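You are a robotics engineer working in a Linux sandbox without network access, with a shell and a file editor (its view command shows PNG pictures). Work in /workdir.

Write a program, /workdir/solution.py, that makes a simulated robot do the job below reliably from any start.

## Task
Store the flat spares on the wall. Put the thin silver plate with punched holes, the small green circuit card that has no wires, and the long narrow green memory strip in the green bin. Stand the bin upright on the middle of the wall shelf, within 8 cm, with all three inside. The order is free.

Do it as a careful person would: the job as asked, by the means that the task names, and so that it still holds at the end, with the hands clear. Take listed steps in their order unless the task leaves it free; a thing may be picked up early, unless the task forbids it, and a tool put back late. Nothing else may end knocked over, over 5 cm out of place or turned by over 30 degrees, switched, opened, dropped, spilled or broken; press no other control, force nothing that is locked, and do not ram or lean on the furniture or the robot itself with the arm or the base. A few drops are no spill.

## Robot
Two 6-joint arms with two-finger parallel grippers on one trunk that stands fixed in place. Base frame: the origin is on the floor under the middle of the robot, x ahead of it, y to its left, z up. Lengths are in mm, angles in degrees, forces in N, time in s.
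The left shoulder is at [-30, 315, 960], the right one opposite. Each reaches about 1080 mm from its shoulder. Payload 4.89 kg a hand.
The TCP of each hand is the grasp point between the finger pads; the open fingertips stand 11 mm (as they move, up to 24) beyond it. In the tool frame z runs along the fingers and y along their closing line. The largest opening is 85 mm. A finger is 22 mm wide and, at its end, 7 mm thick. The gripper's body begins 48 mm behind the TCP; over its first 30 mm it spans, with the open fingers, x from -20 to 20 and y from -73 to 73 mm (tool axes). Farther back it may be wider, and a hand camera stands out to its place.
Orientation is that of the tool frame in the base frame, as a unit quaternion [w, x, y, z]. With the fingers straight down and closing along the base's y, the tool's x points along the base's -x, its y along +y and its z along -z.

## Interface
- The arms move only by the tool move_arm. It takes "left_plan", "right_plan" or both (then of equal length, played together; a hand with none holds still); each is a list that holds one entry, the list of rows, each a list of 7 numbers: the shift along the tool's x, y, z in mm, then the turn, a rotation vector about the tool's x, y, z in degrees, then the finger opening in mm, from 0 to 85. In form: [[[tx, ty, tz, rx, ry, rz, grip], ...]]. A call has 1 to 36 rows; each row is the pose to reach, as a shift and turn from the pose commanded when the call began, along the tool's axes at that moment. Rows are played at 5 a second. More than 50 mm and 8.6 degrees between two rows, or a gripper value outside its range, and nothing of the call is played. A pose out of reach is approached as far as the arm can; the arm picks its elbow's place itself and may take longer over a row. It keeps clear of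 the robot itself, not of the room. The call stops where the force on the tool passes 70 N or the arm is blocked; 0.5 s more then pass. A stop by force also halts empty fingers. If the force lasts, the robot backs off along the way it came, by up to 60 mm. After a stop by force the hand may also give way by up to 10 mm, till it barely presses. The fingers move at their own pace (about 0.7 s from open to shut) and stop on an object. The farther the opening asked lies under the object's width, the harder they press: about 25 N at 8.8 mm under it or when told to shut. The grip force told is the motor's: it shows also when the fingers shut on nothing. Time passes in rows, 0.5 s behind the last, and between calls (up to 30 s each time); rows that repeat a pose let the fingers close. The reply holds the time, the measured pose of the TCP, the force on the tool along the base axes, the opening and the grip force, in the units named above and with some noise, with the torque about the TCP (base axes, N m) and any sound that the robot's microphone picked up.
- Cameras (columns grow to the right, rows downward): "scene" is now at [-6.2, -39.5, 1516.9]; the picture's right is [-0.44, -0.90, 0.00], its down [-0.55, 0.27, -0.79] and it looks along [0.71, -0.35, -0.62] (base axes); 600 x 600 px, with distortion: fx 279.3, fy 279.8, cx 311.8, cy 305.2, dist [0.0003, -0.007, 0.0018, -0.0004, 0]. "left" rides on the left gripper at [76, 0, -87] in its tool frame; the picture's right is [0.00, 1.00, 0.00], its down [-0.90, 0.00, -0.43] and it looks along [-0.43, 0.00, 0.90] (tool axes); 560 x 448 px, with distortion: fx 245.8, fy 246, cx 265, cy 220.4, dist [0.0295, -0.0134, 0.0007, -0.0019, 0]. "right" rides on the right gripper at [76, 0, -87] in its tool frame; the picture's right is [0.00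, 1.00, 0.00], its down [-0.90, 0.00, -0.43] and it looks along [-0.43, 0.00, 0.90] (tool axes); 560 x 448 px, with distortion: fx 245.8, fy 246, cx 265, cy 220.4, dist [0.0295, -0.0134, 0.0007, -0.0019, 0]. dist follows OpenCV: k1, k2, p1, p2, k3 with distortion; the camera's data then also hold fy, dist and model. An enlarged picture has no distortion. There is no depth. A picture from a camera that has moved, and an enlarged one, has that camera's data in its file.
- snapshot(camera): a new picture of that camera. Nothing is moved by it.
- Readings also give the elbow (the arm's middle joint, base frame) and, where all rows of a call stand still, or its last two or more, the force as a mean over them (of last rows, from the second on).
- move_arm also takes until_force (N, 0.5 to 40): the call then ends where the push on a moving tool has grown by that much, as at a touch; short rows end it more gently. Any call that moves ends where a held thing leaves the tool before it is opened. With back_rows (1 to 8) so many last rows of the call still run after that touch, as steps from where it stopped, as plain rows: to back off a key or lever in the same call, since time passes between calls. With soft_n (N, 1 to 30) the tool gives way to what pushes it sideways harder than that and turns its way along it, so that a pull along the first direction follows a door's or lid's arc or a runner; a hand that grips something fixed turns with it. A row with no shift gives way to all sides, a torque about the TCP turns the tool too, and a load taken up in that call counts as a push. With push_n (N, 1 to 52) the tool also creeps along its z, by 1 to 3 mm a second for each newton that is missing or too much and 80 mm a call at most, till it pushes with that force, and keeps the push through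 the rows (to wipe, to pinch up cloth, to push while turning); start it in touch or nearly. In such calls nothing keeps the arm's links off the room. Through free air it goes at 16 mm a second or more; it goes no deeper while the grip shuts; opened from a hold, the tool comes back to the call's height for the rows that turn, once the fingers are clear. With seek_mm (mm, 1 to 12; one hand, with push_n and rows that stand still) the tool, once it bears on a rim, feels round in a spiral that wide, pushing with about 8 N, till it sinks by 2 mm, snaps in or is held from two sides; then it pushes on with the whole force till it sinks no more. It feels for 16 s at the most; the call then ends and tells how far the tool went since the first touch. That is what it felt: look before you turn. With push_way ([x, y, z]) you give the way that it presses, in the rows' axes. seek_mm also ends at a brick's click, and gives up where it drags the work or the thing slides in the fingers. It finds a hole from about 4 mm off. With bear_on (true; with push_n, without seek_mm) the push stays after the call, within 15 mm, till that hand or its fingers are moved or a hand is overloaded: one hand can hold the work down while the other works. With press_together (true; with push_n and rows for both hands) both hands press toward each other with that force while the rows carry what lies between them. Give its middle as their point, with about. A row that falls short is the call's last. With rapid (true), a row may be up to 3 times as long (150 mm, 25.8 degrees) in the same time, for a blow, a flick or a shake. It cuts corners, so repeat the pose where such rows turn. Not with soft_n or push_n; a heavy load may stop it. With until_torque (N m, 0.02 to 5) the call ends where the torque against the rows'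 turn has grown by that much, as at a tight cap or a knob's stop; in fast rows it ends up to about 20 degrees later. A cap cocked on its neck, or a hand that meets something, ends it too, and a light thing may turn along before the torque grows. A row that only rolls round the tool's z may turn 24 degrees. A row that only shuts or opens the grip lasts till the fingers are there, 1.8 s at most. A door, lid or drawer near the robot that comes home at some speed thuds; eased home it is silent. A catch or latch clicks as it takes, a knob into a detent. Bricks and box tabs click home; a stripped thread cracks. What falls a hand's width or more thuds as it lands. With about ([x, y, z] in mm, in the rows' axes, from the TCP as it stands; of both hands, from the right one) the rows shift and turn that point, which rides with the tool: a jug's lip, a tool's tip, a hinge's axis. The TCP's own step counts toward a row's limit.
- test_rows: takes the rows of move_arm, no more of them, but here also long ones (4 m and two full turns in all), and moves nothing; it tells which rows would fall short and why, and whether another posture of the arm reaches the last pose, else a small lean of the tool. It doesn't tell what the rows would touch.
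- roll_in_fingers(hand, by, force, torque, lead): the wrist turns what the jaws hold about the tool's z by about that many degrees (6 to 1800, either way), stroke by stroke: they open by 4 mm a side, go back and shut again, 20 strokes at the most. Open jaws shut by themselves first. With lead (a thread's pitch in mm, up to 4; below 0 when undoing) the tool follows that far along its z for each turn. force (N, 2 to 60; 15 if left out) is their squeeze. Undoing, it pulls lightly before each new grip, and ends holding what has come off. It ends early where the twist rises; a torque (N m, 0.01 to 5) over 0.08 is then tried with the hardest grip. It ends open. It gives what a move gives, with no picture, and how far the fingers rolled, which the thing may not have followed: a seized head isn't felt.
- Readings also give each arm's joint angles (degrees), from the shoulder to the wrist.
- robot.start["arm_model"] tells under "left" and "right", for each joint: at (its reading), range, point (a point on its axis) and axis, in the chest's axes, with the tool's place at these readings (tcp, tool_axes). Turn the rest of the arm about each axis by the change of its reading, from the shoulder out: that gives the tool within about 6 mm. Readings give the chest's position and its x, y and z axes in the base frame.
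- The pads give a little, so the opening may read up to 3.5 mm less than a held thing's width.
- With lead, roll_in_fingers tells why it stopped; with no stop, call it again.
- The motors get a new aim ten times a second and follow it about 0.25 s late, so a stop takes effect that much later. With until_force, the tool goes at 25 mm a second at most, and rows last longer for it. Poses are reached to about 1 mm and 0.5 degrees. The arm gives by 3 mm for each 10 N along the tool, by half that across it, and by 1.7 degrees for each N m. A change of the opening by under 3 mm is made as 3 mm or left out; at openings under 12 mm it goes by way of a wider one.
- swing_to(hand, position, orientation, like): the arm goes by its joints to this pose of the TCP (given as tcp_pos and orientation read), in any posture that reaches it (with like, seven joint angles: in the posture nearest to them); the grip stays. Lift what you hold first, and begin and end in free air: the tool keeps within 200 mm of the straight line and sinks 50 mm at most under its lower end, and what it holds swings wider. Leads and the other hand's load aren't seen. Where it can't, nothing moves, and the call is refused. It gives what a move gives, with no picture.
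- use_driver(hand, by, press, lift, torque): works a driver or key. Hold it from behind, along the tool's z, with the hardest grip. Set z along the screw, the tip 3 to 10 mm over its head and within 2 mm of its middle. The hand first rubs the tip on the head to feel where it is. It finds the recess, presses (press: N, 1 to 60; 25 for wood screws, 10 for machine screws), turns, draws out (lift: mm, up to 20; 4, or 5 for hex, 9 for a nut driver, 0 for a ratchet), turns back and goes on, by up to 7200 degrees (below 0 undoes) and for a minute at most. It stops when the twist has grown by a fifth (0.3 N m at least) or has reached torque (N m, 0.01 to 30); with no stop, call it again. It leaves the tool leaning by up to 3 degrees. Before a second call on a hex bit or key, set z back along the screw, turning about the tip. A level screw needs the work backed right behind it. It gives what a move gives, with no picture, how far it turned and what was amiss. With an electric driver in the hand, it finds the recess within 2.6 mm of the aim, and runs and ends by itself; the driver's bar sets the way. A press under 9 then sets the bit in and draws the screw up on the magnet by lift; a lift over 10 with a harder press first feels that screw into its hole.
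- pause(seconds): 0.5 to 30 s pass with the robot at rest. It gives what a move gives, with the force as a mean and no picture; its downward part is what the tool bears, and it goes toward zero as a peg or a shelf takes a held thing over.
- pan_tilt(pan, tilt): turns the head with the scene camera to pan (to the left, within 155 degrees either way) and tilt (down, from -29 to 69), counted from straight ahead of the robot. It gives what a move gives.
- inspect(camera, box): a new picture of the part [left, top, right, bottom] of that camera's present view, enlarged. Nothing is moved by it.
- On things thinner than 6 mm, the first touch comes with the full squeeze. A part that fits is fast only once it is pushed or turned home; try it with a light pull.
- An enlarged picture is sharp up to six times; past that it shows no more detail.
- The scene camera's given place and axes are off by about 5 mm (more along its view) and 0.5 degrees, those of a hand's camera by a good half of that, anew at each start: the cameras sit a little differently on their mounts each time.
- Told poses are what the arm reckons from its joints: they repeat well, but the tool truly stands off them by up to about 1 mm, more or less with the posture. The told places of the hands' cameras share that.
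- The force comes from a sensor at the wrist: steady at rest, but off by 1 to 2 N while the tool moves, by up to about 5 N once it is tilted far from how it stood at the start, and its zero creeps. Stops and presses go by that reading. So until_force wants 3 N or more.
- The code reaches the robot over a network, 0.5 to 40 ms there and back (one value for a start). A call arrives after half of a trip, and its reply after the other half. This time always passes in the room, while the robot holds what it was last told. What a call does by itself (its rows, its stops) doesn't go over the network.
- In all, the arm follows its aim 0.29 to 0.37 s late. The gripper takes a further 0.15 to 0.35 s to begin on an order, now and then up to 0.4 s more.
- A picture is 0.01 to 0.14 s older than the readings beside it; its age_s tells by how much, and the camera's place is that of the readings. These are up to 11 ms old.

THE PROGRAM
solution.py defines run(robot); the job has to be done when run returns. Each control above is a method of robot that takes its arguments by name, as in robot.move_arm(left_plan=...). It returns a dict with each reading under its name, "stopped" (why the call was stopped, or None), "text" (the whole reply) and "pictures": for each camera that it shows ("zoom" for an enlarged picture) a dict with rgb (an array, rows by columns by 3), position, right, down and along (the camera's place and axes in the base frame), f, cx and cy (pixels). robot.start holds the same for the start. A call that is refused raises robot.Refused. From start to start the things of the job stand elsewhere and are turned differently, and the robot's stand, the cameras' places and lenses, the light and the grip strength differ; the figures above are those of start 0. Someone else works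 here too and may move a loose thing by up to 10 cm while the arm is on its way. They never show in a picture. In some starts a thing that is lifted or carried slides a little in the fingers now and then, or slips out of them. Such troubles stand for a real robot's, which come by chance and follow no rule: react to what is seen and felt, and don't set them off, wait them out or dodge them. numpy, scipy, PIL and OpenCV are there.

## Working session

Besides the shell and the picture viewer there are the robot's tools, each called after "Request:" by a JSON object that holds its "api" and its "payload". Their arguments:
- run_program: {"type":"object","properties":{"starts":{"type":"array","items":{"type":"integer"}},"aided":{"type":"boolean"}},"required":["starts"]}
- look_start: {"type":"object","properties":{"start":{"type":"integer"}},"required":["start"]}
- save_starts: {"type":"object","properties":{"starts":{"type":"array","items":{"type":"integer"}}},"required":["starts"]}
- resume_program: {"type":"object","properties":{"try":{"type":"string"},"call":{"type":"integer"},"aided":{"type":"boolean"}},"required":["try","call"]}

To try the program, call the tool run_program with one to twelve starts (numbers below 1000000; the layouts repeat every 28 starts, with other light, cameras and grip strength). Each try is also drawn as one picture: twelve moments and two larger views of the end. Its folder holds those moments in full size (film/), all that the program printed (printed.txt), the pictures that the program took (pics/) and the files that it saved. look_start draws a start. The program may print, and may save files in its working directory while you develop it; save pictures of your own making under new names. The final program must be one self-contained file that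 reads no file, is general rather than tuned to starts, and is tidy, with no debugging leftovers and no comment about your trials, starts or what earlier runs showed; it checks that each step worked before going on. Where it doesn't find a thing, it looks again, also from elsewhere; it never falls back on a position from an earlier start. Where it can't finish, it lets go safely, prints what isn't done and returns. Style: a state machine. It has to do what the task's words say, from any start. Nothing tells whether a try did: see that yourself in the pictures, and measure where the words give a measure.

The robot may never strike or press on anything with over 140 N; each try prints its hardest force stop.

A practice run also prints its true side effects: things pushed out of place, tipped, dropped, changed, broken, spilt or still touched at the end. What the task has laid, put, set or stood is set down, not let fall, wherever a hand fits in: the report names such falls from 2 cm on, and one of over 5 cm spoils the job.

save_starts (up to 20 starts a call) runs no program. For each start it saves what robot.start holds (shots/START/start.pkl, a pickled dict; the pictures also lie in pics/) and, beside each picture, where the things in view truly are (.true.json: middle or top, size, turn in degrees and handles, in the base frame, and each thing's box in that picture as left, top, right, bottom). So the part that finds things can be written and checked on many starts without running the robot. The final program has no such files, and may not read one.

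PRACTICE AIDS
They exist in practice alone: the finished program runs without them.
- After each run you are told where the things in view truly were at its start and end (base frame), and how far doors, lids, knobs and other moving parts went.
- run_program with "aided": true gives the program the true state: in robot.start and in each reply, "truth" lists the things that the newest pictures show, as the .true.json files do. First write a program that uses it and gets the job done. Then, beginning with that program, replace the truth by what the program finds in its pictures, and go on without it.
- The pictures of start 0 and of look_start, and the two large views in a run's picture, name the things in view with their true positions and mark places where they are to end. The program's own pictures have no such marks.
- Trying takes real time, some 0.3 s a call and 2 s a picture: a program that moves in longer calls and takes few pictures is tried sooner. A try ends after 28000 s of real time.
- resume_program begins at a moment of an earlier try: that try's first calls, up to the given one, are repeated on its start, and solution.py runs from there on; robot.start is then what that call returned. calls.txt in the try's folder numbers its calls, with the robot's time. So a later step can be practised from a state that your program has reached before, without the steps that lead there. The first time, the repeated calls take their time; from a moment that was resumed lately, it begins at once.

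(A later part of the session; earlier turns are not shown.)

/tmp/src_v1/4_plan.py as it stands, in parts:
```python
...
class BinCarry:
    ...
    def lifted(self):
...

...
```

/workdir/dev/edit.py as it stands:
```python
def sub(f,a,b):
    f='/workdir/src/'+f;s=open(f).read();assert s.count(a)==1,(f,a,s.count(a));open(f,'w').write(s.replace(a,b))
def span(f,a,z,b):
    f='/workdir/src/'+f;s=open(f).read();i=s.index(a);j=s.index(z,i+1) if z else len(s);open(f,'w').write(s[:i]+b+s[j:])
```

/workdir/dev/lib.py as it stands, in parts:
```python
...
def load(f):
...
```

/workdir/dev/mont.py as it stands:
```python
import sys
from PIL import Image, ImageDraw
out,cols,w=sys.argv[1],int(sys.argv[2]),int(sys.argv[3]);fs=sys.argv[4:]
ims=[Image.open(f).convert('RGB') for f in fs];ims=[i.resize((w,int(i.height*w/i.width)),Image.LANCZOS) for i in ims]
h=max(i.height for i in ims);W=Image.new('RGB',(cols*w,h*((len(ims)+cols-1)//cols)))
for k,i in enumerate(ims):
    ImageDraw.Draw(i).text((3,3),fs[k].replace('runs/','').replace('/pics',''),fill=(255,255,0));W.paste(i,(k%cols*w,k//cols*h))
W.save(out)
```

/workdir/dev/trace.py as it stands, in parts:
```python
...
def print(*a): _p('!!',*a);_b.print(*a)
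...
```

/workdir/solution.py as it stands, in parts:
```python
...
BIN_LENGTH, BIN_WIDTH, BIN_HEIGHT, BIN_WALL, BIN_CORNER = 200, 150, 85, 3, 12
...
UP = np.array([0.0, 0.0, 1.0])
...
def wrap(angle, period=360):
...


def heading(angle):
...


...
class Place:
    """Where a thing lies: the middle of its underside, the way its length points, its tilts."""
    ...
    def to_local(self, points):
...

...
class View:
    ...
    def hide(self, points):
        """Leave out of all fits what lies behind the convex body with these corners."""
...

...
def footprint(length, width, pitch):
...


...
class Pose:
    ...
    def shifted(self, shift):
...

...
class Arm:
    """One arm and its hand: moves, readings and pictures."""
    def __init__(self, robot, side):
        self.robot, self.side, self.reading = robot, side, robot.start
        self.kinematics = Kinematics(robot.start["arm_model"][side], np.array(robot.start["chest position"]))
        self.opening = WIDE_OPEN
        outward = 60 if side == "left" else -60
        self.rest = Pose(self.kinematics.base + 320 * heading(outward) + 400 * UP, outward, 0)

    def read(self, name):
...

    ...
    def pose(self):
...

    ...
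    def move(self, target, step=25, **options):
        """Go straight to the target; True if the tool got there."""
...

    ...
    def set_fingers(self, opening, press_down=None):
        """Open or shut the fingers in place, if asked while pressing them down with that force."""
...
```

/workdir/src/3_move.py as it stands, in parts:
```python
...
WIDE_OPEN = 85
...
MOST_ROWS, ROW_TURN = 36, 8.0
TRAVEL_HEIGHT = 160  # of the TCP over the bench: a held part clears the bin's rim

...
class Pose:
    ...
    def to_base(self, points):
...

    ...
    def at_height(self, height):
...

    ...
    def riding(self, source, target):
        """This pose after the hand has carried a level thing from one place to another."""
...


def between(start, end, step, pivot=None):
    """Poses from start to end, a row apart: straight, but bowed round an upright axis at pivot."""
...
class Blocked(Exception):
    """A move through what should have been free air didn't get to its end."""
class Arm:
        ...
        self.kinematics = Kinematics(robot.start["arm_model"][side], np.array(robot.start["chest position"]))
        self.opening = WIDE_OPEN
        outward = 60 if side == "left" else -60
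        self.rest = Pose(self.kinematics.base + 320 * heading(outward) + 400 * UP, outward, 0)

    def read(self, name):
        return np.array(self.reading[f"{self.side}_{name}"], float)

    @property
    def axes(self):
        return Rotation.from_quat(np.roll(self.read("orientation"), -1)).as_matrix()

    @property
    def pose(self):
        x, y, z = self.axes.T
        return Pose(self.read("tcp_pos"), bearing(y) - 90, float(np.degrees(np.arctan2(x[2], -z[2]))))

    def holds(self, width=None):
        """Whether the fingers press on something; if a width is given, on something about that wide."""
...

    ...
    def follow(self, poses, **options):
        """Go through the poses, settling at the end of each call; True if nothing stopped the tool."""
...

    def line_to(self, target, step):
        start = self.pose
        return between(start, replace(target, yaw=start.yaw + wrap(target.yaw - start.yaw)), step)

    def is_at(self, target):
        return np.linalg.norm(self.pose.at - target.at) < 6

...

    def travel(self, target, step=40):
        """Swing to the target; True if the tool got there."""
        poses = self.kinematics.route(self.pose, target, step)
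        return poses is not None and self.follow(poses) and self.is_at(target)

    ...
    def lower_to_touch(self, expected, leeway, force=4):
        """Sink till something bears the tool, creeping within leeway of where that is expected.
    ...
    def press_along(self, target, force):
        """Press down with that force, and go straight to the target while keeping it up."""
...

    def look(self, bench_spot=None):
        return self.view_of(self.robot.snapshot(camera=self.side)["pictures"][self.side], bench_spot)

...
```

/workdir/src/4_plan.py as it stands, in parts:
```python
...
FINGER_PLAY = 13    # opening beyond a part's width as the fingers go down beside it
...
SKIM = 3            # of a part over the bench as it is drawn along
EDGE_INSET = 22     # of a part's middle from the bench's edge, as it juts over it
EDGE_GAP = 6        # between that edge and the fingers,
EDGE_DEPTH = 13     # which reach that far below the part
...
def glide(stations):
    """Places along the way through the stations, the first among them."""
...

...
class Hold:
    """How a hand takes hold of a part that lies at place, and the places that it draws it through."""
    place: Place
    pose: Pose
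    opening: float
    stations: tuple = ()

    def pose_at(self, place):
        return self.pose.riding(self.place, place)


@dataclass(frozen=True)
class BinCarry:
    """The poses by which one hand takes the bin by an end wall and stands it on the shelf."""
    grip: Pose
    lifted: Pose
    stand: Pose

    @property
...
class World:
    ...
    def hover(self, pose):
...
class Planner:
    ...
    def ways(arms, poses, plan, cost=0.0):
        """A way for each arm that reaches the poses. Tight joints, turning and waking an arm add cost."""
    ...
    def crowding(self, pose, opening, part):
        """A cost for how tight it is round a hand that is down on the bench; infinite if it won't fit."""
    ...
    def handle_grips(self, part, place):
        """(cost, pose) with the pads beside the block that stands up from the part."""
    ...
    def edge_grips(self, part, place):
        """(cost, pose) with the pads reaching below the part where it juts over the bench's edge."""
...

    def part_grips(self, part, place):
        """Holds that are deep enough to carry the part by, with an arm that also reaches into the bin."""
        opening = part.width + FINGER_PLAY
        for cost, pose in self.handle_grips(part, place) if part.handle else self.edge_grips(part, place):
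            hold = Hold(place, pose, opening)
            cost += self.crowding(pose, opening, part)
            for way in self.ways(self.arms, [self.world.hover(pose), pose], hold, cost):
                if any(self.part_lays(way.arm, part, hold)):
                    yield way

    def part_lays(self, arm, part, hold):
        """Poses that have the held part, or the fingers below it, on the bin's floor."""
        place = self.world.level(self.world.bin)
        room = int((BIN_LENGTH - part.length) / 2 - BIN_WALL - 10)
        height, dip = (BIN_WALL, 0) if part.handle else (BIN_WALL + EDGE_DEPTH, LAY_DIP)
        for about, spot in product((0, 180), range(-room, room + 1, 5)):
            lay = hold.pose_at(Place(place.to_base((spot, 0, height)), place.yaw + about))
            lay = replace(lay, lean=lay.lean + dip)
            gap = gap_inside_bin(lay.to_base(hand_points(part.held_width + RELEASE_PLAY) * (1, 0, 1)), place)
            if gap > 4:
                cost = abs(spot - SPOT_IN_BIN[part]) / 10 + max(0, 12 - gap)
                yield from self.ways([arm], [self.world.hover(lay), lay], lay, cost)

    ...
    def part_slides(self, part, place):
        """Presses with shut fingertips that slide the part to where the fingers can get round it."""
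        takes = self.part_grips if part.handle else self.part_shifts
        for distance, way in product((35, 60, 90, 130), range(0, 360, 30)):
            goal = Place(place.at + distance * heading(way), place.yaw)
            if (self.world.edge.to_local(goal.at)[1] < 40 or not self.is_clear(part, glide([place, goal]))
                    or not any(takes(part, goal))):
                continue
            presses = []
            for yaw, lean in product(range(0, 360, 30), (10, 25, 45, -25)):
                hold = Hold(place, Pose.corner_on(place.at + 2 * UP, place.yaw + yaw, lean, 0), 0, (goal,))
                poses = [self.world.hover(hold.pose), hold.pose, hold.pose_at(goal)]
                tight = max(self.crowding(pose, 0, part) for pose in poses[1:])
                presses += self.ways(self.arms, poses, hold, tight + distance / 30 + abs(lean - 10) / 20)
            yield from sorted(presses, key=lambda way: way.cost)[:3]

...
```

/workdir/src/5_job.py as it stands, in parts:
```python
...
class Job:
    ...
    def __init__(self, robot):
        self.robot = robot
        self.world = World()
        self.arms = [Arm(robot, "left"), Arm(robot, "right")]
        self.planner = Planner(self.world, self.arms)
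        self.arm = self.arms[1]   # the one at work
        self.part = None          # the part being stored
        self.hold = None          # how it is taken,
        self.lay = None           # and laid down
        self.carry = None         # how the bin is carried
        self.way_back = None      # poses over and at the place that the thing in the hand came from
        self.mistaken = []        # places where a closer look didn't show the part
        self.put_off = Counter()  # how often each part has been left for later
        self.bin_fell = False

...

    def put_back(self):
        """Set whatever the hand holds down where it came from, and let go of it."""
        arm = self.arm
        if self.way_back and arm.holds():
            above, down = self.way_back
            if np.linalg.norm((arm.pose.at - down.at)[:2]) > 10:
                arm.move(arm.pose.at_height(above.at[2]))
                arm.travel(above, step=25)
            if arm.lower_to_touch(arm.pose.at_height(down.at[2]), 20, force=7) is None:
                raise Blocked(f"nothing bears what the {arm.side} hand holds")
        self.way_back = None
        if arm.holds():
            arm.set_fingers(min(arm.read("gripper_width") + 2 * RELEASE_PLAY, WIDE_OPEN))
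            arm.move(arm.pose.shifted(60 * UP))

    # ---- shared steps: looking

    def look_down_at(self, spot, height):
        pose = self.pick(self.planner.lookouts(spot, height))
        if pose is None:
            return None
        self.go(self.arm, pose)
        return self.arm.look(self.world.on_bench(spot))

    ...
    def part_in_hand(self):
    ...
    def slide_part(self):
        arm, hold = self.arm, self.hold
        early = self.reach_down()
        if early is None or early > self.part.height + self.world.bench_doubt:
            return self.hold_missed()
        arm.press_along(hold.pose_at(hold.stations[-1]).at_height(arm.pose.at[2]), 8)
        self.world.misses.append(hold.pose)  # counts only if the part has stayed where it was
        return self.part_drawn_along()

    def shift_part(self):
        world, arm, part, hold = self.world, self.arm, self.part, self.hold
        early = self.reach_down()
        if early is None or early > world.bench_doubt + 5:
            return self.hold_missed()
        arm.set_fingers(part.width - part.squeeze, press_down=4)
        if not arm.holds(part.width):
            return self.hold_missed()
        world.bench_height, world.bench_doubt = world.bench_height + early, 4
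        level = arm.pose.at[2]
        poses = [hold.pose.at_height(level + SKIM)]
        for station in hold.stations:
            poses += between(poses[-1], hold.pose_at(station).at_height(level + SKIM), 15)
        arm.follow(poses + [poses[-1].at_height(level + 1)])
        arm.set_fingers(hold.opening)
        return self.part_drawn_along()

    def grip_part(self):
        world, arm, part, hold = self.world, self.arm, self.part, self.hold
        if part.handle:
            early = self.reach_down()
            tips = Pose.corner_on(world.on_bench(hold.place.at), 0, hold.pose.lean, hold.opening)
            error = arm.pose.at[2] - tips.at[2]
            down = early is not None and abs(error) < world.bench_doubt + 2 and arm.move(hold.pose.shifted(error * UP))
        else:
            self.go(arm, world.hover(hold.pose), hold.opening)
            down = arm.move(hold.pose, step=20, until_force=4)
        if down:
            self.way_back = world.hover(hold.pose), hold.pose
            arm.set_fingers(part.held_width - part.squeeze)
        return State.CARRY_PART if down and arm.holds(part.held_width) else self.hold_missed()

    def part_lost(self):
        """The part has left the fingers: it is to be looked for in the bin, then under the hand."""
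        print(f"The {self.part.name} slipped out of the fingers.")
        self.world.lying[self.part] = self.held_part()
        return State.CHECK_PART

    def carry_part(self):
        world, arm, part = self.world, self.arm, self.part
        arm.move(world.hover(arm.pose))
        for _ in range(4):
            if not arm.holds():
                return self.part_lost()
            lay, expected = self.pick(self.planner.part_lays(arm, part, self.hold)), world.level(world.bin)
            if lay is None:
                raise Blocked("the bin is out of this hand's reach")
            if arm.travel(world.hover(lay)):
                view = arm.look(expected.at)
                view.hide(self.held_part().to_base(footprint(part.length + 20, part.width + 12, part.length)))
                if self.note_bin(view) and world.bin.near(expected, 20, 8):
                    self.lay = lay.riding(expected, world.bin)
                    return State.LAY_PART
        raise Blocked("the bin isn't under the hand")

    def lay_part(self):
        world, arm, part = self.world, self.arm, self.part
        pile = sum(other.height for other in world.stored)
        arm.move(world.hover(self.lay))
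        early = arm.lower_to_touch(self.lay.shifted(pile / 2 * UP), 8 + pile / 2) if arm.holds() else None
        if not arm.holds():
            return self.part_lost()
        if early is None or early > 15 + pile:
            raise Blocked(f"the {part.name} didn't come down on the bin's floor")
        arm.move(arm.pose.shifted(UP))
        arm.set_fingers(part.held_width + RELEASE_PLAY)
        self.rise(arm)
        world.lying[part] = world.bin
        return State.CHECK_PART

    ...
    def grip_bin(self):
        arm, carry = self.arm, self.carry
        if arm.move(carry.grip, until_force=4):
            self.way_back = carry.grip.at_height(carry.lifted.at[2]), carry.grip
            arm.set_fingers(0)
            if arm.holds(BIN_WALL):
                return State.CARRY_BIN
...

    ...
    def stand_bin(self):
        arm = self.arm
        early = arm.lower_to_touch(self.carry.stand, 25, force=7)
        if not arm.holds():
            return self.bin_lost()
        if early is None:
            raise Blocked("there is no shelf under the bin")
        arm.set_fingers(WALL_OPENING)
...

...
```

```bash
cd /workdir && sed -i 's/self.held_part()/self.part_in_hand()/' src/5_job.py; (python3 -m pyflakes --version; python3 -m pylint --version) 2>&1 | head -3; cut -c1-170 runs/010_start2/trace.txt | tail -42; echo; cut -c1-170 runs/010_start16/trace.txt | tail -38; for s in 2 5 16; do python3 -c "
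import json;e=json.load(open('runs/010_start$s/log.json'))[-1];print(e['truth']['port plate'])"; done; python3 dev/mont.py /tmp/m.png 3 560 $(for s in 2 5 16; do ls runs/010_start$s/pics/*.png | tail -1; done) $(ls runs/010_start2/film/*.png | tail -3)
```

```text
python3.13: No module named pyflakes
python3.13: No module named pylint
    find_edge  [242.9, -233.5, 745.0] yaw -89.5 score 0.37 spots 114
    fit_bin  [379.6, -222.1, 745.0] yaw 90.4 score 0.94 ERR [-0.4, -2.1, -15.0] 0.4 tilt 0
    fit_bin  [381.9, -218.6, 745.0] yaw 90.0 score 0.97 ERR [1.9, 1.4, -15.0] -0.0 tilt 0
    find silver plate [404.7, 3.0, 745.0] yaw 330.6 score 0.83 ERR [-1.3, 1.0, -15.0] 0.6 tilt 0
    find silver plate [407.6, 6.1, 745.0] yaw 330.5 score 0.83 ERR [1.6, 4.1, -15.0] 0.5 tilt 0
    find memory strip [408.4, -670.0, 745.0] yaw 167.4 score 0.87 ERR [2.4, -4.0, -15.0] 0.4 tilt 0
    find memory strip [406.8, -675.9, 745.0] yaw 346.9 score 0.85 ERR [0.8, -9.9, -15.0] -0.1 tilt 0
    find circuit card [455.4, -538.9, 745.0] yaw 220.3 score 0.84 ERR [1.4, -5.9, -15.0] -0.7 tilt 0
    find circuit card [457.1, -538.0, 745.0] yaw 221.0 score 0.84 ERR [3.1, -5.0, -15.0] -0.0 tilt 0
== choose_part  cpu 9
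== measure_edge silver plate cpu 9
     6 t23.4 l n26 [213.8, -92.2, 995.0] F[-2.0, -1.3, 1.1] w85.3/0.0
     7 snapshot #2
    find_edge  [228.4, -233.5, 745.0] yaw -90.1 score 0.24 spots 71
== approach_part silver plate cpu 9
     9 t25.9 l n7 [403.5, 3.4, 905.4] F[-2.7, -1.6, 0.0] w85.3/0.0
     10 snapshot #3
    fit_bin  [385.4, -222.5, 745.0] yaw 97.1 score 0.65 ERR [5.4, -2.5, -15.0] 7.1 tilt 0
    fit silver plate [404.9, 3.2, 757.9] yaw 330.5 score 0.87 ERR [-1.1, 1.2, -2.1] 0.5 tilt 0
    identify silver plate [404.8, 3.3, 757.9] yaw 330.4 score 0.89 ERR [-1.2, 1.3, -2.1] 0.4 tilt 0
== shift_part silver plate cpu 10
     12 t28.4 l n2 [403.2, 4.4, 918.1] F[-2.4, -1.5, -0.9] w61.2/0.0
     13 t36.7 l n34 [403.4, 4.1, 781.3] F[-2.4, -1.2, 0.6] w61.2/0.7 stopped in row 21 (left hand): touch 
     14 t39.0 l n6 [403.7, 4.1, 784.1] F[-2.0, -3.1, 2.9] w48.0/19.2
     15 t43.3 l n18 [248.1, -8.5, 785.3] F[-3.4, 0.1, 6.2] w47.6/18.9
     16 t45.4 l n3 [248.3, -8.6, 785.3] F[-2.0, -1.0, 0.4] w61.6/0.1
     17 t47.5 l n7 [247.3, -8.1, 917.7] F[-2.2, -1.4, 0.6] w61.6/0.1
== approach_part silver plate cpu 10
     19 t49.3 l n5 [212.0, -8.8, 919.8] F[0.5, 0.4, 0.0] w85.3/0.1
     20 snapshot #4
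    find_edge  [226.9, -233.5, 759.5] yaw -89.9 score 0.43 spots 79
    fit_bin  [383.5, -221.5, 759.5] yaw 90.0 score 0.72 ERR [3.5, -1.5, -0.5] -0.0 tilt 0
    fit silver plate [249.3, -7.6, 759.9] yaw 1.0 score 0.83 ERR [-2.7, 1.4, -0.1] 1.0 tilt 0
    identify silver plate [249.4, -7.4, 759.9] yaw 0.5 score 0.84 ERR [-2.6, 1.6, -0.1] 0.5 tilt 0
== grip_part silver plate cpu 11
     22 t51.1 l n2 [208.8, -7.6, 919.2] F[0.1, 0.1, -0.3] w61.2/0.1
     23 t58.0 l n9 [209.4, -7.9, 768.5] F[-0.1, 0.7, -0.2] w61.2/0.0
     24 t60.1 l n3 [209.4, -7.9, 768.6] F[0.1, 0.1, 0.5] w47.6/20.2
== carry_part silver plate cpu 11
     25 t63.1 l n8 [208.6, -7.6, 919.1] F[0.4, 0.4, -0.2] w48.0/20.7
     27 t66.4 l n13 [380.1, -258.5, 919.6] F[0.1, 1.0, 0.1] w48.0/20.5
     28 snapshot #5

     10 snapshot #3
    fit_bin  [383.8, -225.5, 747.3] yaw 91.0 score 0.86 ERR [3.8, -5.5, -12.7] 1.0 tilt 0
    fit silver plate [380.6, -20.7, 757.3] yaw 246.0 score 0.82 ERR [0.6, -1.7, -2.7] -0.0 tilt 0
    identify silver plate [380.6, -20.6, 757.3] yaw 246.0 score 0.86 ERR [0.6, -1.6, -2.7] -0.0 tilt 0
== shift_part silver plate cpu 10
     12 t28.4 l n2 [379.9, -22.5, 916.7] F[0.9, -0.3, -0.5] w61.2/0.0
     13 t36.2 l n34 [380.3, -22.8, 784.2] F[1.0, -0.2, 1.7] w61.2/0.7 stopped in row 19 (left hand): touch 
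     14 t38.5 l n6 [380.4, -22.7, 786.5] F[2.0, -1.0, 4.7] w42.8/1.2
     15 t40.5 l n3 [380.4, -22.6, 787.0] F[1.4, -0.2, 0.7] w61.5/0.2
     16 t42.6 l n7 [380.4, -22.5, 915.3] F[1.3, -0.7, 0.0] w61.5/0.0
== approach_part silver plate cpu 10
     18 t44.1 l n3 [378.6, -25.7, 916.6] F[0.6, 0.4, -0.2] w85.2/0.1
     19 snapshot #4
    fit_bin  [381.1, -223.0, 757.3] yaw 90.2 score 0.92 ERR [1.1, -3.0, -2.7] 0.2 tilt 0
    fit silver plate [435.3, -22.6, 757.2] yaw 251.7 score 0.82 ERR [1.3, -0.6, -2.8] -0.3 tilt 0
    identify silver plate [435.4, -22.4, 757.2] yaw 251.7 score 0.86 ERR [1.4, -0.4, -2.8] -0.3 tilt 0
== shift_part silver plate cpu 11
     21 t46.3 l n3 [434.1, -24.7, 917.4] F[0.7, -0.6, 0.6] w61.2/0.0
     22 t54.6 l n34 [435.0, -24.5, 781.4] F[1.0, -0.4, 0.6] w61.5/0.1 stopped in row 21 (left hand): touch 
     23 t57.2 l n6 [435.3, -23.6, 784.0] F[0.8, -1.0, 3.4] w48.0/18.0
     24 t62.9 l n25 [252.6, -17.9, 785.4] F[-0.1, 0.9, 4.7] w47.5/13.7
     25 t65.2 l n3 [252.6, -17.9, 785.5] F[0.5, 0.2, -0.5] w61.5/0.1
     26 t67.2 l n7 [251.8, -17.4, 917.9] F[0.8, 0.2, -1.1] w61.5/0.1
== approach_part silver plate cpu 11
     28 t68.9 l n5 [215.7, -18.2, 919.8] F[0.7, 0.1, 0.1] w85.2/0.0
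     29 snapshot #5
    find_edge  [231.6, -221.5, 759.6] yaw -89.8 score 0.40 spots 73
    fit_bin  [386.9, -225.5, 759.6] yaw 90.6 score 0.79 ERR [6.9, -5.5, -0.4] 0.6 tilt 0
    fit silver plate [252.8, -19.6, 761.9] yaw 179.8 score 0.83 ERR [-1.2, -1.6, 1.9] -0.2 tilt 0
    identify silver plate [253.0, -19.8, 761.9] yaw 180.3 score 0.87 ERR [-1.0, -1.8, 1.9] 0.3 tilt 0
== grip_part silver plate cpu 12
     31 t70.6 l n2 [213.5, -19.4, 919.9] F[0.3, 0.3, 0.0] w61.2/0.1
     32 t77.5 l n9 [213.7, -19.7, 767.6] F[0.3, -0.7, 0.0] w61.2/0.1
     33 t80.0 l n3 [213.7, -19.7, 767.7] F[0.2, -0.5, 0.1] w48.0/14.1
== carry_part silver plate cpu 12
     34 t82.2 l n8 [213.6, -19.4, 919.6] F[0.2, -0.2, -0.6] w48.0/22.2
     36 t85.5 l n13 [387.2, -257.3, 918.8] F[0.4, -0.1, 0.0] w48.0/21.1
     37 snapshot #6
{'name': 'port plate', 'centre': [381.0, -244.0, 860.0], 'size': [48.0, 158.0, 3.0], 'yaw': -3.0, 'tilt': 67, 'foot_top_z': [786.0, 933.0]}
{'name': 'port plate', 'centre': [437.0, -169.0, 904.0], 'size': [48.0, 158.0, 3.0], 'yaw': 0.0, 'tilt': 10, 'foot_top_z': [888.0, 920.0]}
{'name': 'port plate', 'centre': [388.0, -223.0, 884.0], 'size': [48.0, 158.0, 3.0], 'yaw': 180.0, 'tilt': 25, 'foot_top_z': [849.0, 918.0]}
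```

View /tmp/m.png

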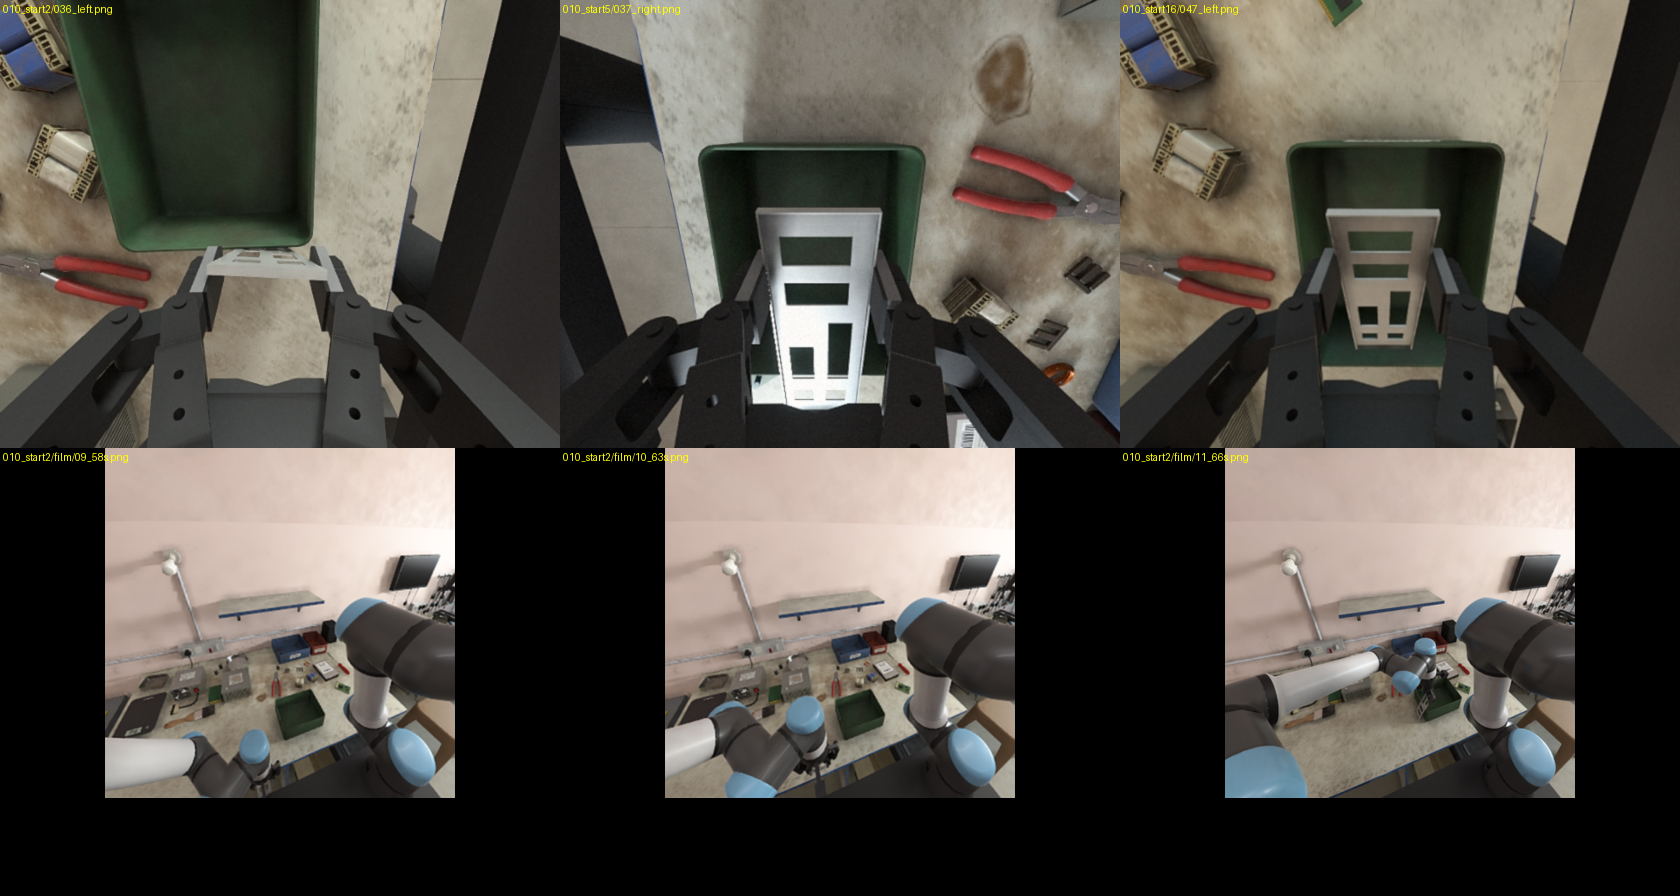

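```bash
cd /workdir && sed -n 20,30p runs/010_start2/calls.txt | cut -c1-100; cat > dev/ex5.py <<'E'
def run(robot):
    np.set_printoptions(precision=1,suppress=True)
    def things(r):
        t=r['truth']; return {x['name']:x for x in (t['things'] if isinstance(t,dict) else t)}
    A=min((Arm(robot,'left'),Arm(robot,'right')),key=lambda a:a.pose.at[2]);name='port plate'
    def rel(tag):
        t=things(robot.snapshot(camera=A.side)).get(name)
        if t: print(tag,A.reading['time'],(np.array(t['centre'])-A.pose.at)@A.axes,t['tilt'],A.read('finger_force'),A.read('wrist_torque')*1000,(A.reading['stopped'] or '')[20:60])
    g=A.pose
    for sq in (12,6,9,6,12):
        A.set_fingers(48-sq);rel(f'sq{sq}')
        A.move(g.shifted(150*UP));rel(' ')
        A.move(g.shifted(np.array([100,60,150.])),step=40);rel(' ')
        A.move(g.shifted(150*UP),step=40);rel(' ')
        A.move(g,step=10);A.set_fingers(61)
E
cat src/[1-4]_*.py dev/ex5.py | sed 's/robot.start\["arm_model"\]/__import__("pickle").loads(_M)/' > solution.py; python3 - <<'E'
import pickle
m=pickle.load(open('/workdir/shots/2/start.pkl','rb'))['arm_model'];open('/workdir/solution.py','a').write('\n_M='+repr(pickle.dumps(m))+'\n')
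E
```

```text
20 49.4 s snapshot
21 50.0 s test_rows
22 51.1 s move_arm
23 58.0 s move_arm
24 60.1 s move_arm
25 63.1 s move_arm
26 63.1 s test_rows
27 66.4 s move_arm
28 66.4 s snapshot
```

Request:
{"api": "resume_program", "payload": {"try": "010_start2", "call": 23, "aided": true}}

```text
start 2: the program ran to its end; ended at 125 s after 50 calls; force stops 0; side effects: none; picture: runs/011_start2/film.png
truly, at the start (base frame, mm): port plate middle [406.0, 2.0, 761.0], turned -120.0 degrees; board bin middle [380.0, -220.0, 802.0], turned 0.0 degrees; scrap card middle [454.0, -533.0, 766.0], turned -139.0 degrees; memory module middle [406.0, -666.0, 761.0], turned -13.0 degrees; parts shelf top [850.0, -230.0, 1198.0], turned -90.0 degrees
truly, at the end (base frame, mm): port plate middle [254.0, -8.0, 761.0], turned -89.0 degrees; board bin middle [380.0, -220.0, 802.0], turned 0.0 degrees; scrap card middle [454.0, -533.0, 766.0], turned -139.0 degrees; memory module middle [406.0, -666.0, 761.0], turned -13.0 degrees; parts shelf top [850.0, -230.0, 1198.0], turned -90.0 degrees; pliers middle [604.0, -178.0, 768.0], turned -15.0 degrees; dust brush middle [550.0, 280.0, 768.0], turned -86.0 degrees; dead supply board middle [645.0, 50.0, 792.0], turned -90.0 degrees; supply hood middle [650.0, 50.0, 804.0], turned -90.0 degrees; choke core middle [556.0, -297.0, 778.0], turned -125.0 degrees
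truly, parts that move: supply rocker switch turns from -11 (shut) to 11 (open) degrees: -11 at the start, -11 to -11 on the way, -11 at the end
sq12 60.3 [-42.8  -0.4   6.3] 0 40.7 [-100.  -30.   20.] 
  62.4 [-34.6  -0.1  42.3] 43 40.8 [-80. -40. -10.] 
  64.0 [-34.4   0.   42.1] 43 40.6 [ -10. -110.   20.] 
  65.5 [-34.3   0.4  42.9] 43 40.8 [-110.   50.   10.] 
sq6 73.6 [-43.5  -0.1  11.7] 0 19.9 [-110.  100.   10.] 
  75.7 [-43.5   0.5  12.2] 1 20.6 [-10. -50. -20.] 
  77.3 [-43.7  -0.5  13. ] 1 19.6 [-20. -30.  10.] 
  78.8 [-43.8  -0.3  12. ] 1 20.1 [-80.  90.  10.] 
sq9 86.9 [-43.6  -0.3  11.2] 0 31.4 [-100.   60.   30.] 
  89.0 [-43.7   0.3  10. ] 1 30.8 [-110.  -50.   10.] 
  90.5 [-43.5  -0.   14.1] 4 31.8 [-130.  -20.    0.] 
  92.1 [-43.2   0.2  13.4] 4 31.2 [-120.   90.   20.] 
sq6 100.7 [-43.9  -0.2  10.5] 0 20.2 [-70.  40.  30.] 
  102.8 [-43.7   0.1  11.2] 1 19.7 [-50.   0. -20.] 
  104.3 [-44.4  -0.5  13.2] 3 19.3 [-60. -10.  10.] 
  105.8 [-43.6   0.3  12.9] 3 19.7 [-90.  80. -20.] 
sq12 113.9 [-43.7   0.3   9.9] 0 40.6 [-70. -20.  10.] 
  116.0 [-44.2  -0.1  12.5] 4 40.5 [-40.  40. -10.] 
  117.5 [-44.2  -0.3  12.4] 4 40.5 [-20. -60.   0.] 
  119.0 [-44.4   0.3  11.8] 4 40.2 [-60.  50.   0.]
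```

Request:
{"api": "resume_program", "payload": {"try": "010_start16", "call": 32, "aided": true}}

```text
start 16: the program ran to its end; ended at 144 s after 50 calls; force stops 0; side effects: none; picture: runs/012_start16/film.png
truly, at the start (base frame, mm): port plate middle [380.0, -19.0, 761.0], turned 156.0 degrees; board bin middle [380.0, -220.0, 802.0], turned 0.0 degrees; scrap card middle [273.0, -581.0, 766.0], turned 21.0 degrees; memory module middle [455.0, -475.0, 761.0], turned 123.0 degrees; parts shelf top [850.0, -230.0, 1198.0], turned -90.0 degrees
truly, at the end (base frame, mm): port plate middle [256.0, -19.0, 761.0], turned 90.0 degrees; board bin middle [380.0, -220.0, 802.0], turned 0.0 degrees; scrap card middle [273.0, -581.0, 766.0], turned 21.0 degrees; memory module middle [455.0, -475.0, 761.0], turned 123.0 degrees; parts shelf top [850.0, -230.0, 1198.0], turned -90.0 degrees; thumb screw middle [592.0, 100.0, 849.0], turned -90.0 degrees; pliers middle [604.0, -178.0, 768.0], turned -15.0 degrees; choke core middle [556.0, -297.0, 778.0], turned -125.0 degrees; dead supply board middle [645.0, 50.0, 792.0], turned -90.0 degrees; copper coil middle [566.0, -289.0, 778.0], turned -125.0 degrees; supply hood middle [650.0, 50.0, 804.0], turned -90.0 degrees; dust brush middle [550.0, 280.0, 768.0], turned -86.0 degrees; copper coil middle [552.0, -310.0, 778.0], turned -125.0 degrees
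truly, parts that move: supply rocker switch turns from -11 (shut) to 11 (open) degrees: -11 at the start, -11 to -11 on the way, -11 at the end
sq12 79.3 [-41.3   0.8   5.9] 0 23.8 [80. 40. 10.] 
  81.4 [-38.    0.4  31.4] 26 23.5 [ 50.  60. -10.] 
  82.9 [-37.9  -0.3  31.5] 27 24.0 [-10.  20. -10.] 
  84.4 [-38.2   0.3  31.5] 26 24.0 [-20. 110. -10.] 
sq6 93.2 [-42.3  -0.   10. ] 0 14.8 [20. 40. 10.] 
  95.3 [-41.8   0.6  10.7] 1 14.3 [-90.   0. -10.] 
  96.8 [-41.5  -0.1  10.1] 1 14.5 [70. 40.  0.] 
  98.2 [-42.1  -0.3  10.4] 0 14.6 [ 40. 130.   0.] 
sq9 106.4 [-42.    0.3   9.3] 0 23.5 [20. 10.  0.] 
  108.5 [-41.5   0.2  13. ] 5 23.5 [ 90.  50. -20.] 
  110.0 [-42.1  -0.5  13. ] 4 23.9 [ 90. -70.   0.] 
  111.4 [-41.6   0.2  12.8] 4 23.3 [130.  30. -10.] 
sq6 119.8 [-42.1   0.7   9.1] 0 14.4 [ 50. -50.   0.] 
  121.9 [-41.8  -0.2   8.8] 1 14.3 [110.   0. -10.] 
  123.4 [-42.1   0.    8.9] 0 14.1 [ 50.  10. -10.] 
  124.8 [-42.2  -0.4   8.8] 0 14.2 [-60.  40. -10.] 
sq12 132.6 [-42.6  -0.1   8.4] 0 24.4 [ 90. -40.   0.] 
  134.7 [-42.2  -0.2   8.6] 1 23.6 [ 30. -10. -10.] 
  136.1 [-42.   -0.2   9.2] 0 23.4 [100.  80. -20.] 
  137.6 [-42.5   0.7   9.3] 0 24.3 [  0.  80. -10.]
```

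```bash
cd /workdir && python3 - <<'E'
exec(open('/workdir/dev/edit.py').read())
f='3_move.py'
sub(f,"TRAVEL_HEIGHT = 160  # of the TCP over the bench: a held part clears the bin's rim","TRAVEL_HEIGHT = 160  # of the TCP over the bench: the hand clears all that stands there")
sub(f,'''    def look(self, bench_spot''','''    def set_down(self, pose, leeway, overhang=0.0):
        """Lower the held thing till it rests within leeway of that pose; True if it does.

        One that juts out by overhang may have swung down. If it comes to stand on that end,
        it is laid over about it.
        """
        for _ in range(5):
            early = self.lower_to_touch(pose, leeway, force=4 if overhang else 7)
            if early is None or not self.holds() or early > leeway + overhang + 5:
                return False
            if early < leeway + 5:
                return True
            ahead = min(overhang - np.sqrt(max(overhang ** 2 - early ** 2, 0)), 70)
            standing = pose.shifted(early * UP)
            self.move(standing.shifted(10 * UP))
            self.move(standing.shifted(10 * UP + ahead * heading(pose.yaw)), until_force=4)
            self.press_along(standing.shifted(10 * UP), 8)
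        return False

    def look(self, bench_spot''')
f='4_plan.py'
sub(f,'''    def pose_at(self, place):
        return self.pose.riding(self.place, place)
''','''    def pose_at(self, place):
        return self.pose.riding(self.place, place)

    @property
    def end(self):
        return self.pose_at(self.stations[-1])

    def overhang(self, part):
        """How far the part's free end is from the fingers."""
        return np.linalg.norm((self.place.at - self.pose.at)[:2]) + part.length / 2
''')
sub(f,'''that lies at place, and the places that it draws it through."""''','''that lies at place, and the places that it takes it through."""''')
span(f,'    def part_grips','    def part_lays','''    def part_grips(self, part, place):
        """Holds deep enough to carry the part by; they take it in from the edge as it leaves the bench."""
        edge, opening = self.world.edge, part.width + FINGER_PLAY
        inward = max(0, SAFE_INSET - edge.to_local(place.at)[1]) * heading(edge.yaw + 90)
        stations = Place(place.at + 25 * UP, place.yaw), Place(place.at + inward + 45 * UP, place.yaw)
        for cost, pose in self.handle_grips(part, place) if part.handle else self.edge_grips(part, place):
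            hold = Hold(place, pose, opening, stations)
            cost += max(self.crowding(pose, opening, part), self.crowding(hold.end, part.held_width, part))
            poses = [self.world.hover(pose), pose, hold.end, self.world.aloft(hold.end, hold.overhang(part))]
            for way in self.ways(self.arms, poses, hold, cost):
                if any(self.part_lays(way.arm, part, hold)):
                    yield way

''')
sub(f,'[self.world.hover(lay), lay]','[self.world.aloft(lay, hold.overhang(part)), lay]')
sub(f,'''    @property
    def bin_is_up''','''    def aloft(self, pose, overhang):
        """The pose raised till a held part clears the bin's rim even if it swings down."""
        return pose.at_height(self.bench_height + BIN_HEIGHT + overhang + 35)

    @property
    def bin_is_up''')
sub(f,'''EDGE_GAP = 6 ''','''SAFE_INSET = 100    # the same, as it is lifted high
EDGE_GAP = 6 ''')
sub(f,'hold.pose, hold.pose_at(goal)]','hold.pose, hold.end]')
f='5_job.py'
span(f,'    def put_back','    # ---- shared steps: looking','''    def put_back(self):
        """Set whatever the hand holds down where it came from, and let go of it."""
        arm = self.arm
        if not arm.holds():
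            return
        above, down, overhang = self.way_back
        if np.linalg.norm(arm.pose.at - down.at) > 10:
            arm.move(arm.pose.at_height(above.at[2]))
            arm.travel(above, step=25)
        if not arm.set_down(arm.pose.at_height(down.at[2]), 20, overhang) and arm.holds():
            raise Blocked(f"the {arm.side} hand can't set down what it holds")
        arm.set_fingers(min(arm.read("gripper_width") + FINGER_PLAY, WIDE_OPEN))
        arm.move(arm.pose.shifted(60 * UP))

''')
sub(f,'''# poses over and at the place that the thing in the hand came from''','''# for the thing in the hand: poses over and at a place for it, its overhang''')
sub(f,'arm.press_along(hold.pose_at(hold.stations[-1]).at_height','arm.press_along(hold.end.at_height')
sub(f,'''            self.way_back = world.hover(hold.pose), hold.pose
''','''            overhang = hold.overhang(part)
            self.way_back = world.aloft(hold.end, overhang), hold.end.at_height(hold.pose.at[2]), overhang
''')
sub(f,'''        arm.move(world.hover(arm.pose))
        for _ in range(4):''','''        above, _, overhang = self.way_back
        arm.pass_through([*map(self.hold.pose_at, self.hold.stations), above], step=20)
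        for _ in range(4):''')
sub(f,'''            if arm.travel(world.hover(lay)):
                view = arm.look(expected.at)
                view.hide(self.part_in_hand().to_base(footprint(part.length + 20, part.width + 12, part.length)))
''','''            if arm.pose.at[2] > above.at[2] - 10 and arm.travel(world.aloft(lay, overhang)):
                view = arm.look(expected.at)
                view.hide(self.part_in_hand().to_base(footprint(part.length + 20, part.width + 12, part.length)))
''')
span(f,'        arm.move(world.hover(self.lay))','        arm.move(arm.pose.shifted(UP))','''        arm.move(self.lay.at_height(arm.pose.at[2]))
        rests = arm.holds() and arm.set_down(self.lay.shifted(pile / 2 * UP), 8 + pile / 2, self.hold.overhang(part))
        if not arm.holds():
            return self.part_lost()
        if not rests:
            raise Blocked(f"the {part.name} didn't come down on the bin's floor")
''')
span(f,'        level = arm.pose.at[2]','        arm.set_fingers(hold.opening)\n        return self.part_drawn','''        level = arm.pose.at[2]
        self.way_back = arm.pose, arm.pose, 0
        poses = [hold.pose_at(place).at_height(level + SKIM) for place in glide([hold.place, *hold.stations])]
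        arm.pass_through(poses + [hold.end.at_height(level + 2)], step=15)
''')
sub(f,'self.way_back = carry.grip.at_height(carry.lifted.at[2]), carry.grip','self.way_back = carry.grip.at_height(carry.lifted.at[2]), carry.grip, 0')
sub(f,'early = arm.lower_to_touch(self.carry.stand, 25, force=7)','rests = arm.set_down(self.carry.stand, 25)')
sub(f,'''        if early is None:
            raise Blocked("there is no shelf under the bin")''','''        if not rests:
            raise Blocked("the bin didn't come down on the shelf")''')
f='3_move.py'
span(f,'    def line_to','    def is_at','''    def line_to(self, target, step, start=None):
        start = start or self.pose
        return between(start, replace(target, yaw=start.yaw + wrap(target.yaw - start.yaw)), step)

''')
sub(f,'''    def travel(self''','''    def pass_through(self, targets, step):
        """Go straight from each target to the next, without a halt."""
        poses = [self.pose]
        for target in targets:
            poses += self.line_to(target, step, poses[-1])
        self.follow(poses[1:])

    def travel(self''')
E
cat > dev/lint.py <<'E'
import ast,sys,builtins,re
s=open(sys.argv[1]).read();t=ast.parse(s)
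defined=set(dir(builtins));attrs=set()
for n in ast.walk(t):
    if isinstance(n,(ast.FunctionDef,ast.ClassDef)): defined.add(n.name);attrs.add(n.name)
    elif isinstance(n,ast.Name) and not isinstance(n.ctx,ast.Load): defined.add(n.id);attrs.add(n.id)
    elif isinstance(n,ast.arg): defined.add(n.arg)
    elif isinstance(n,ast.alias): defined.add(n.asname or n.name)
    elif isinstance(n,ast.ExceptHandler) and n.name: defined.add(n.name)
    elif isinstance(n,ast.Attribute) and isinstance(n.ctx,ast.Store): attrs.add(n.attr)
for n in ast.walk(t):
    if isinstance(n,ast.Name) and n.id not in defined: print('undefined',n.id,n.lineno)
    if isinstance(n,ast.Attribute) and ast.unparse(n.value).split('.')[-1] in('self','world','arm','planner','hold','carry','part','view','State','place','pose') and n.attr not in attrs: print('attr',n.attr,n.lineno)
for d in sorted(defined-set(dir(builtins))):
    if len(re.findall(r'\b'+d+r'\b',s,re.I))<2: print('unused',d)
print('long',[i+1 for i,l in enumerate(s.split('\n')) if len(l)>120])
E
./build.sh final; python3 dev/lint.py solution.py; ./build.sh
```

```text
1471 solution.py
unused least_squares
long [897, 927, 1171]
1535 solution.py
```

Request:
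{"api": "run_program", "payload": {"starts": [2,16], "aided": true}}

```text
start 2: the program ran to its end; ended at 191 s after 78 calls; force stops 0; side effects: none; picture: runs/013_start2/film.png
truly, at the start (base frame, mm): port plate middle [406.0, 2.0, 761.0], turned -120.0 degrees; board bin middle [380.0, -220.0, 802.0], turned 0.0 degrees; scrap card middle [454.0, -533.0, 766.0], turned -139.0 degrees; memory module middle [406.0, -666.0, 761.0], turned -13.0 degrees; parts shelf top [850.0, -230.0, 1198.0], turned -90.0 degrees
truly, at the end (base frame, mm): port plate middle [853.0, -228.0, 1203.0], turned 177.0 degrees; board bin middle [847.0, -233.0, 1240.0], turned 0.0 degrees; scrap card middle [472.0, -534.0, 766.0], turned 141.0 degrees; memory module middle [406.0, -666.0, 761.0], turned -13.0 degrees
truly, parts that move: supply rocker switch turns from -11 (shut) to 11 (open) degrees: -11 at the start, -11 to -11 on the way, -11 at the end
The silver plate slipped out of the fingers.
The circuit card slipped out of the fingers.
The memory strip lies where no hand gets at it.
The memory strip lies where no hand gets at it.
Not done: the memory strip wasn't seen in the bin
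surv chooP measE apprP shifP apprP gripP carrP layP checP chooP measE apprP gripP carrP checP chooP measE apprP chooP measE apprP chooP measS checC apprB gripB carrB stanB checB fini

start 16: the program ran to its end; ended at 201 s after 120 calls; force stops 0; side effects: none; picture: runs/013_start16/film.png
truly, at the start (base frame, mm): port plate middle [380.0, -19.0, 761.0], turned 156.0 degrees; board bin middle [380.0, -220.0, 802.0], turned 0.0 degrees; scrap card middle [273.0, -581.0, 766.0], turned 21.0 degrees; memory module middle [455.0, -475.0, 761.0], turned 123.0 degrees; parts shelf top [850.0, -230.0, 1198.0], turned -90.0 degrees
truly, at the end (base frame, mm): port plate middle [383.0, -221.0, 765.0], turned 0.0 degrees; board bin middle [380.0, -220.0, 802.0], turned 0.0 degrees; scrap card middle [380.0, -193.0, 773.0], turned 89.0 degrees; memory module middle [455.0, -475.0, 761.0], turned 123.0 degrees; parts shelf top [850.0, -230.0, 1198.0], turned -90.0 degrees; copper coil middle [552.0, -310.0, 778.0], turned -125.0 degrees; choke core middle [556.0, -297.0, 778.0], turned -125.0 degrees; choke core middle [565.0, -392.0, 778.0], turned -70.0 degrees; copper coil middle [565.0, -379.0, 778.0], turned -70.0 degrees; copper coil middle [573.0, -402.0, 778.0], turned -70.0 degrees; copper coil middle [566.0, -289.0, 778.0], turned -125.0 degrees; steel yoke middle [581.0, -315.0, 778.0], turned -125.0 degrees
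The memory strip lies where no hand gets at it.
APPROACH_PART: the right hand didn't get through
APPROACH_PART: the right hand didn't get through
APPROACH_PART: the right hand didn't get through
APPROACH_PART: the right hand didn't get through
APPROACH_PART: the right hand didn't get through
APPROACH_PART: the right hand didn't get through
APPROACH_PART: the right hand didn't get through
FINISH: the right hand didn't get through
Not done: the memory strip wasn't seen in the bin; the bin doesn't stand on the middle of the shelf
surv chooP measE apprP shifP apprP gripP carrP layP checP chooP measE apprP chooP measE apprP slidP apprP gripP carrP layP checP chooP measE apprP reco findB chooP measE apprP reco findB chooP measE apprP reco findB chooP measE apprP reco findB chooP measE apprP reco findB chooP measE apprP reco findB chooP measE apprP fini
```

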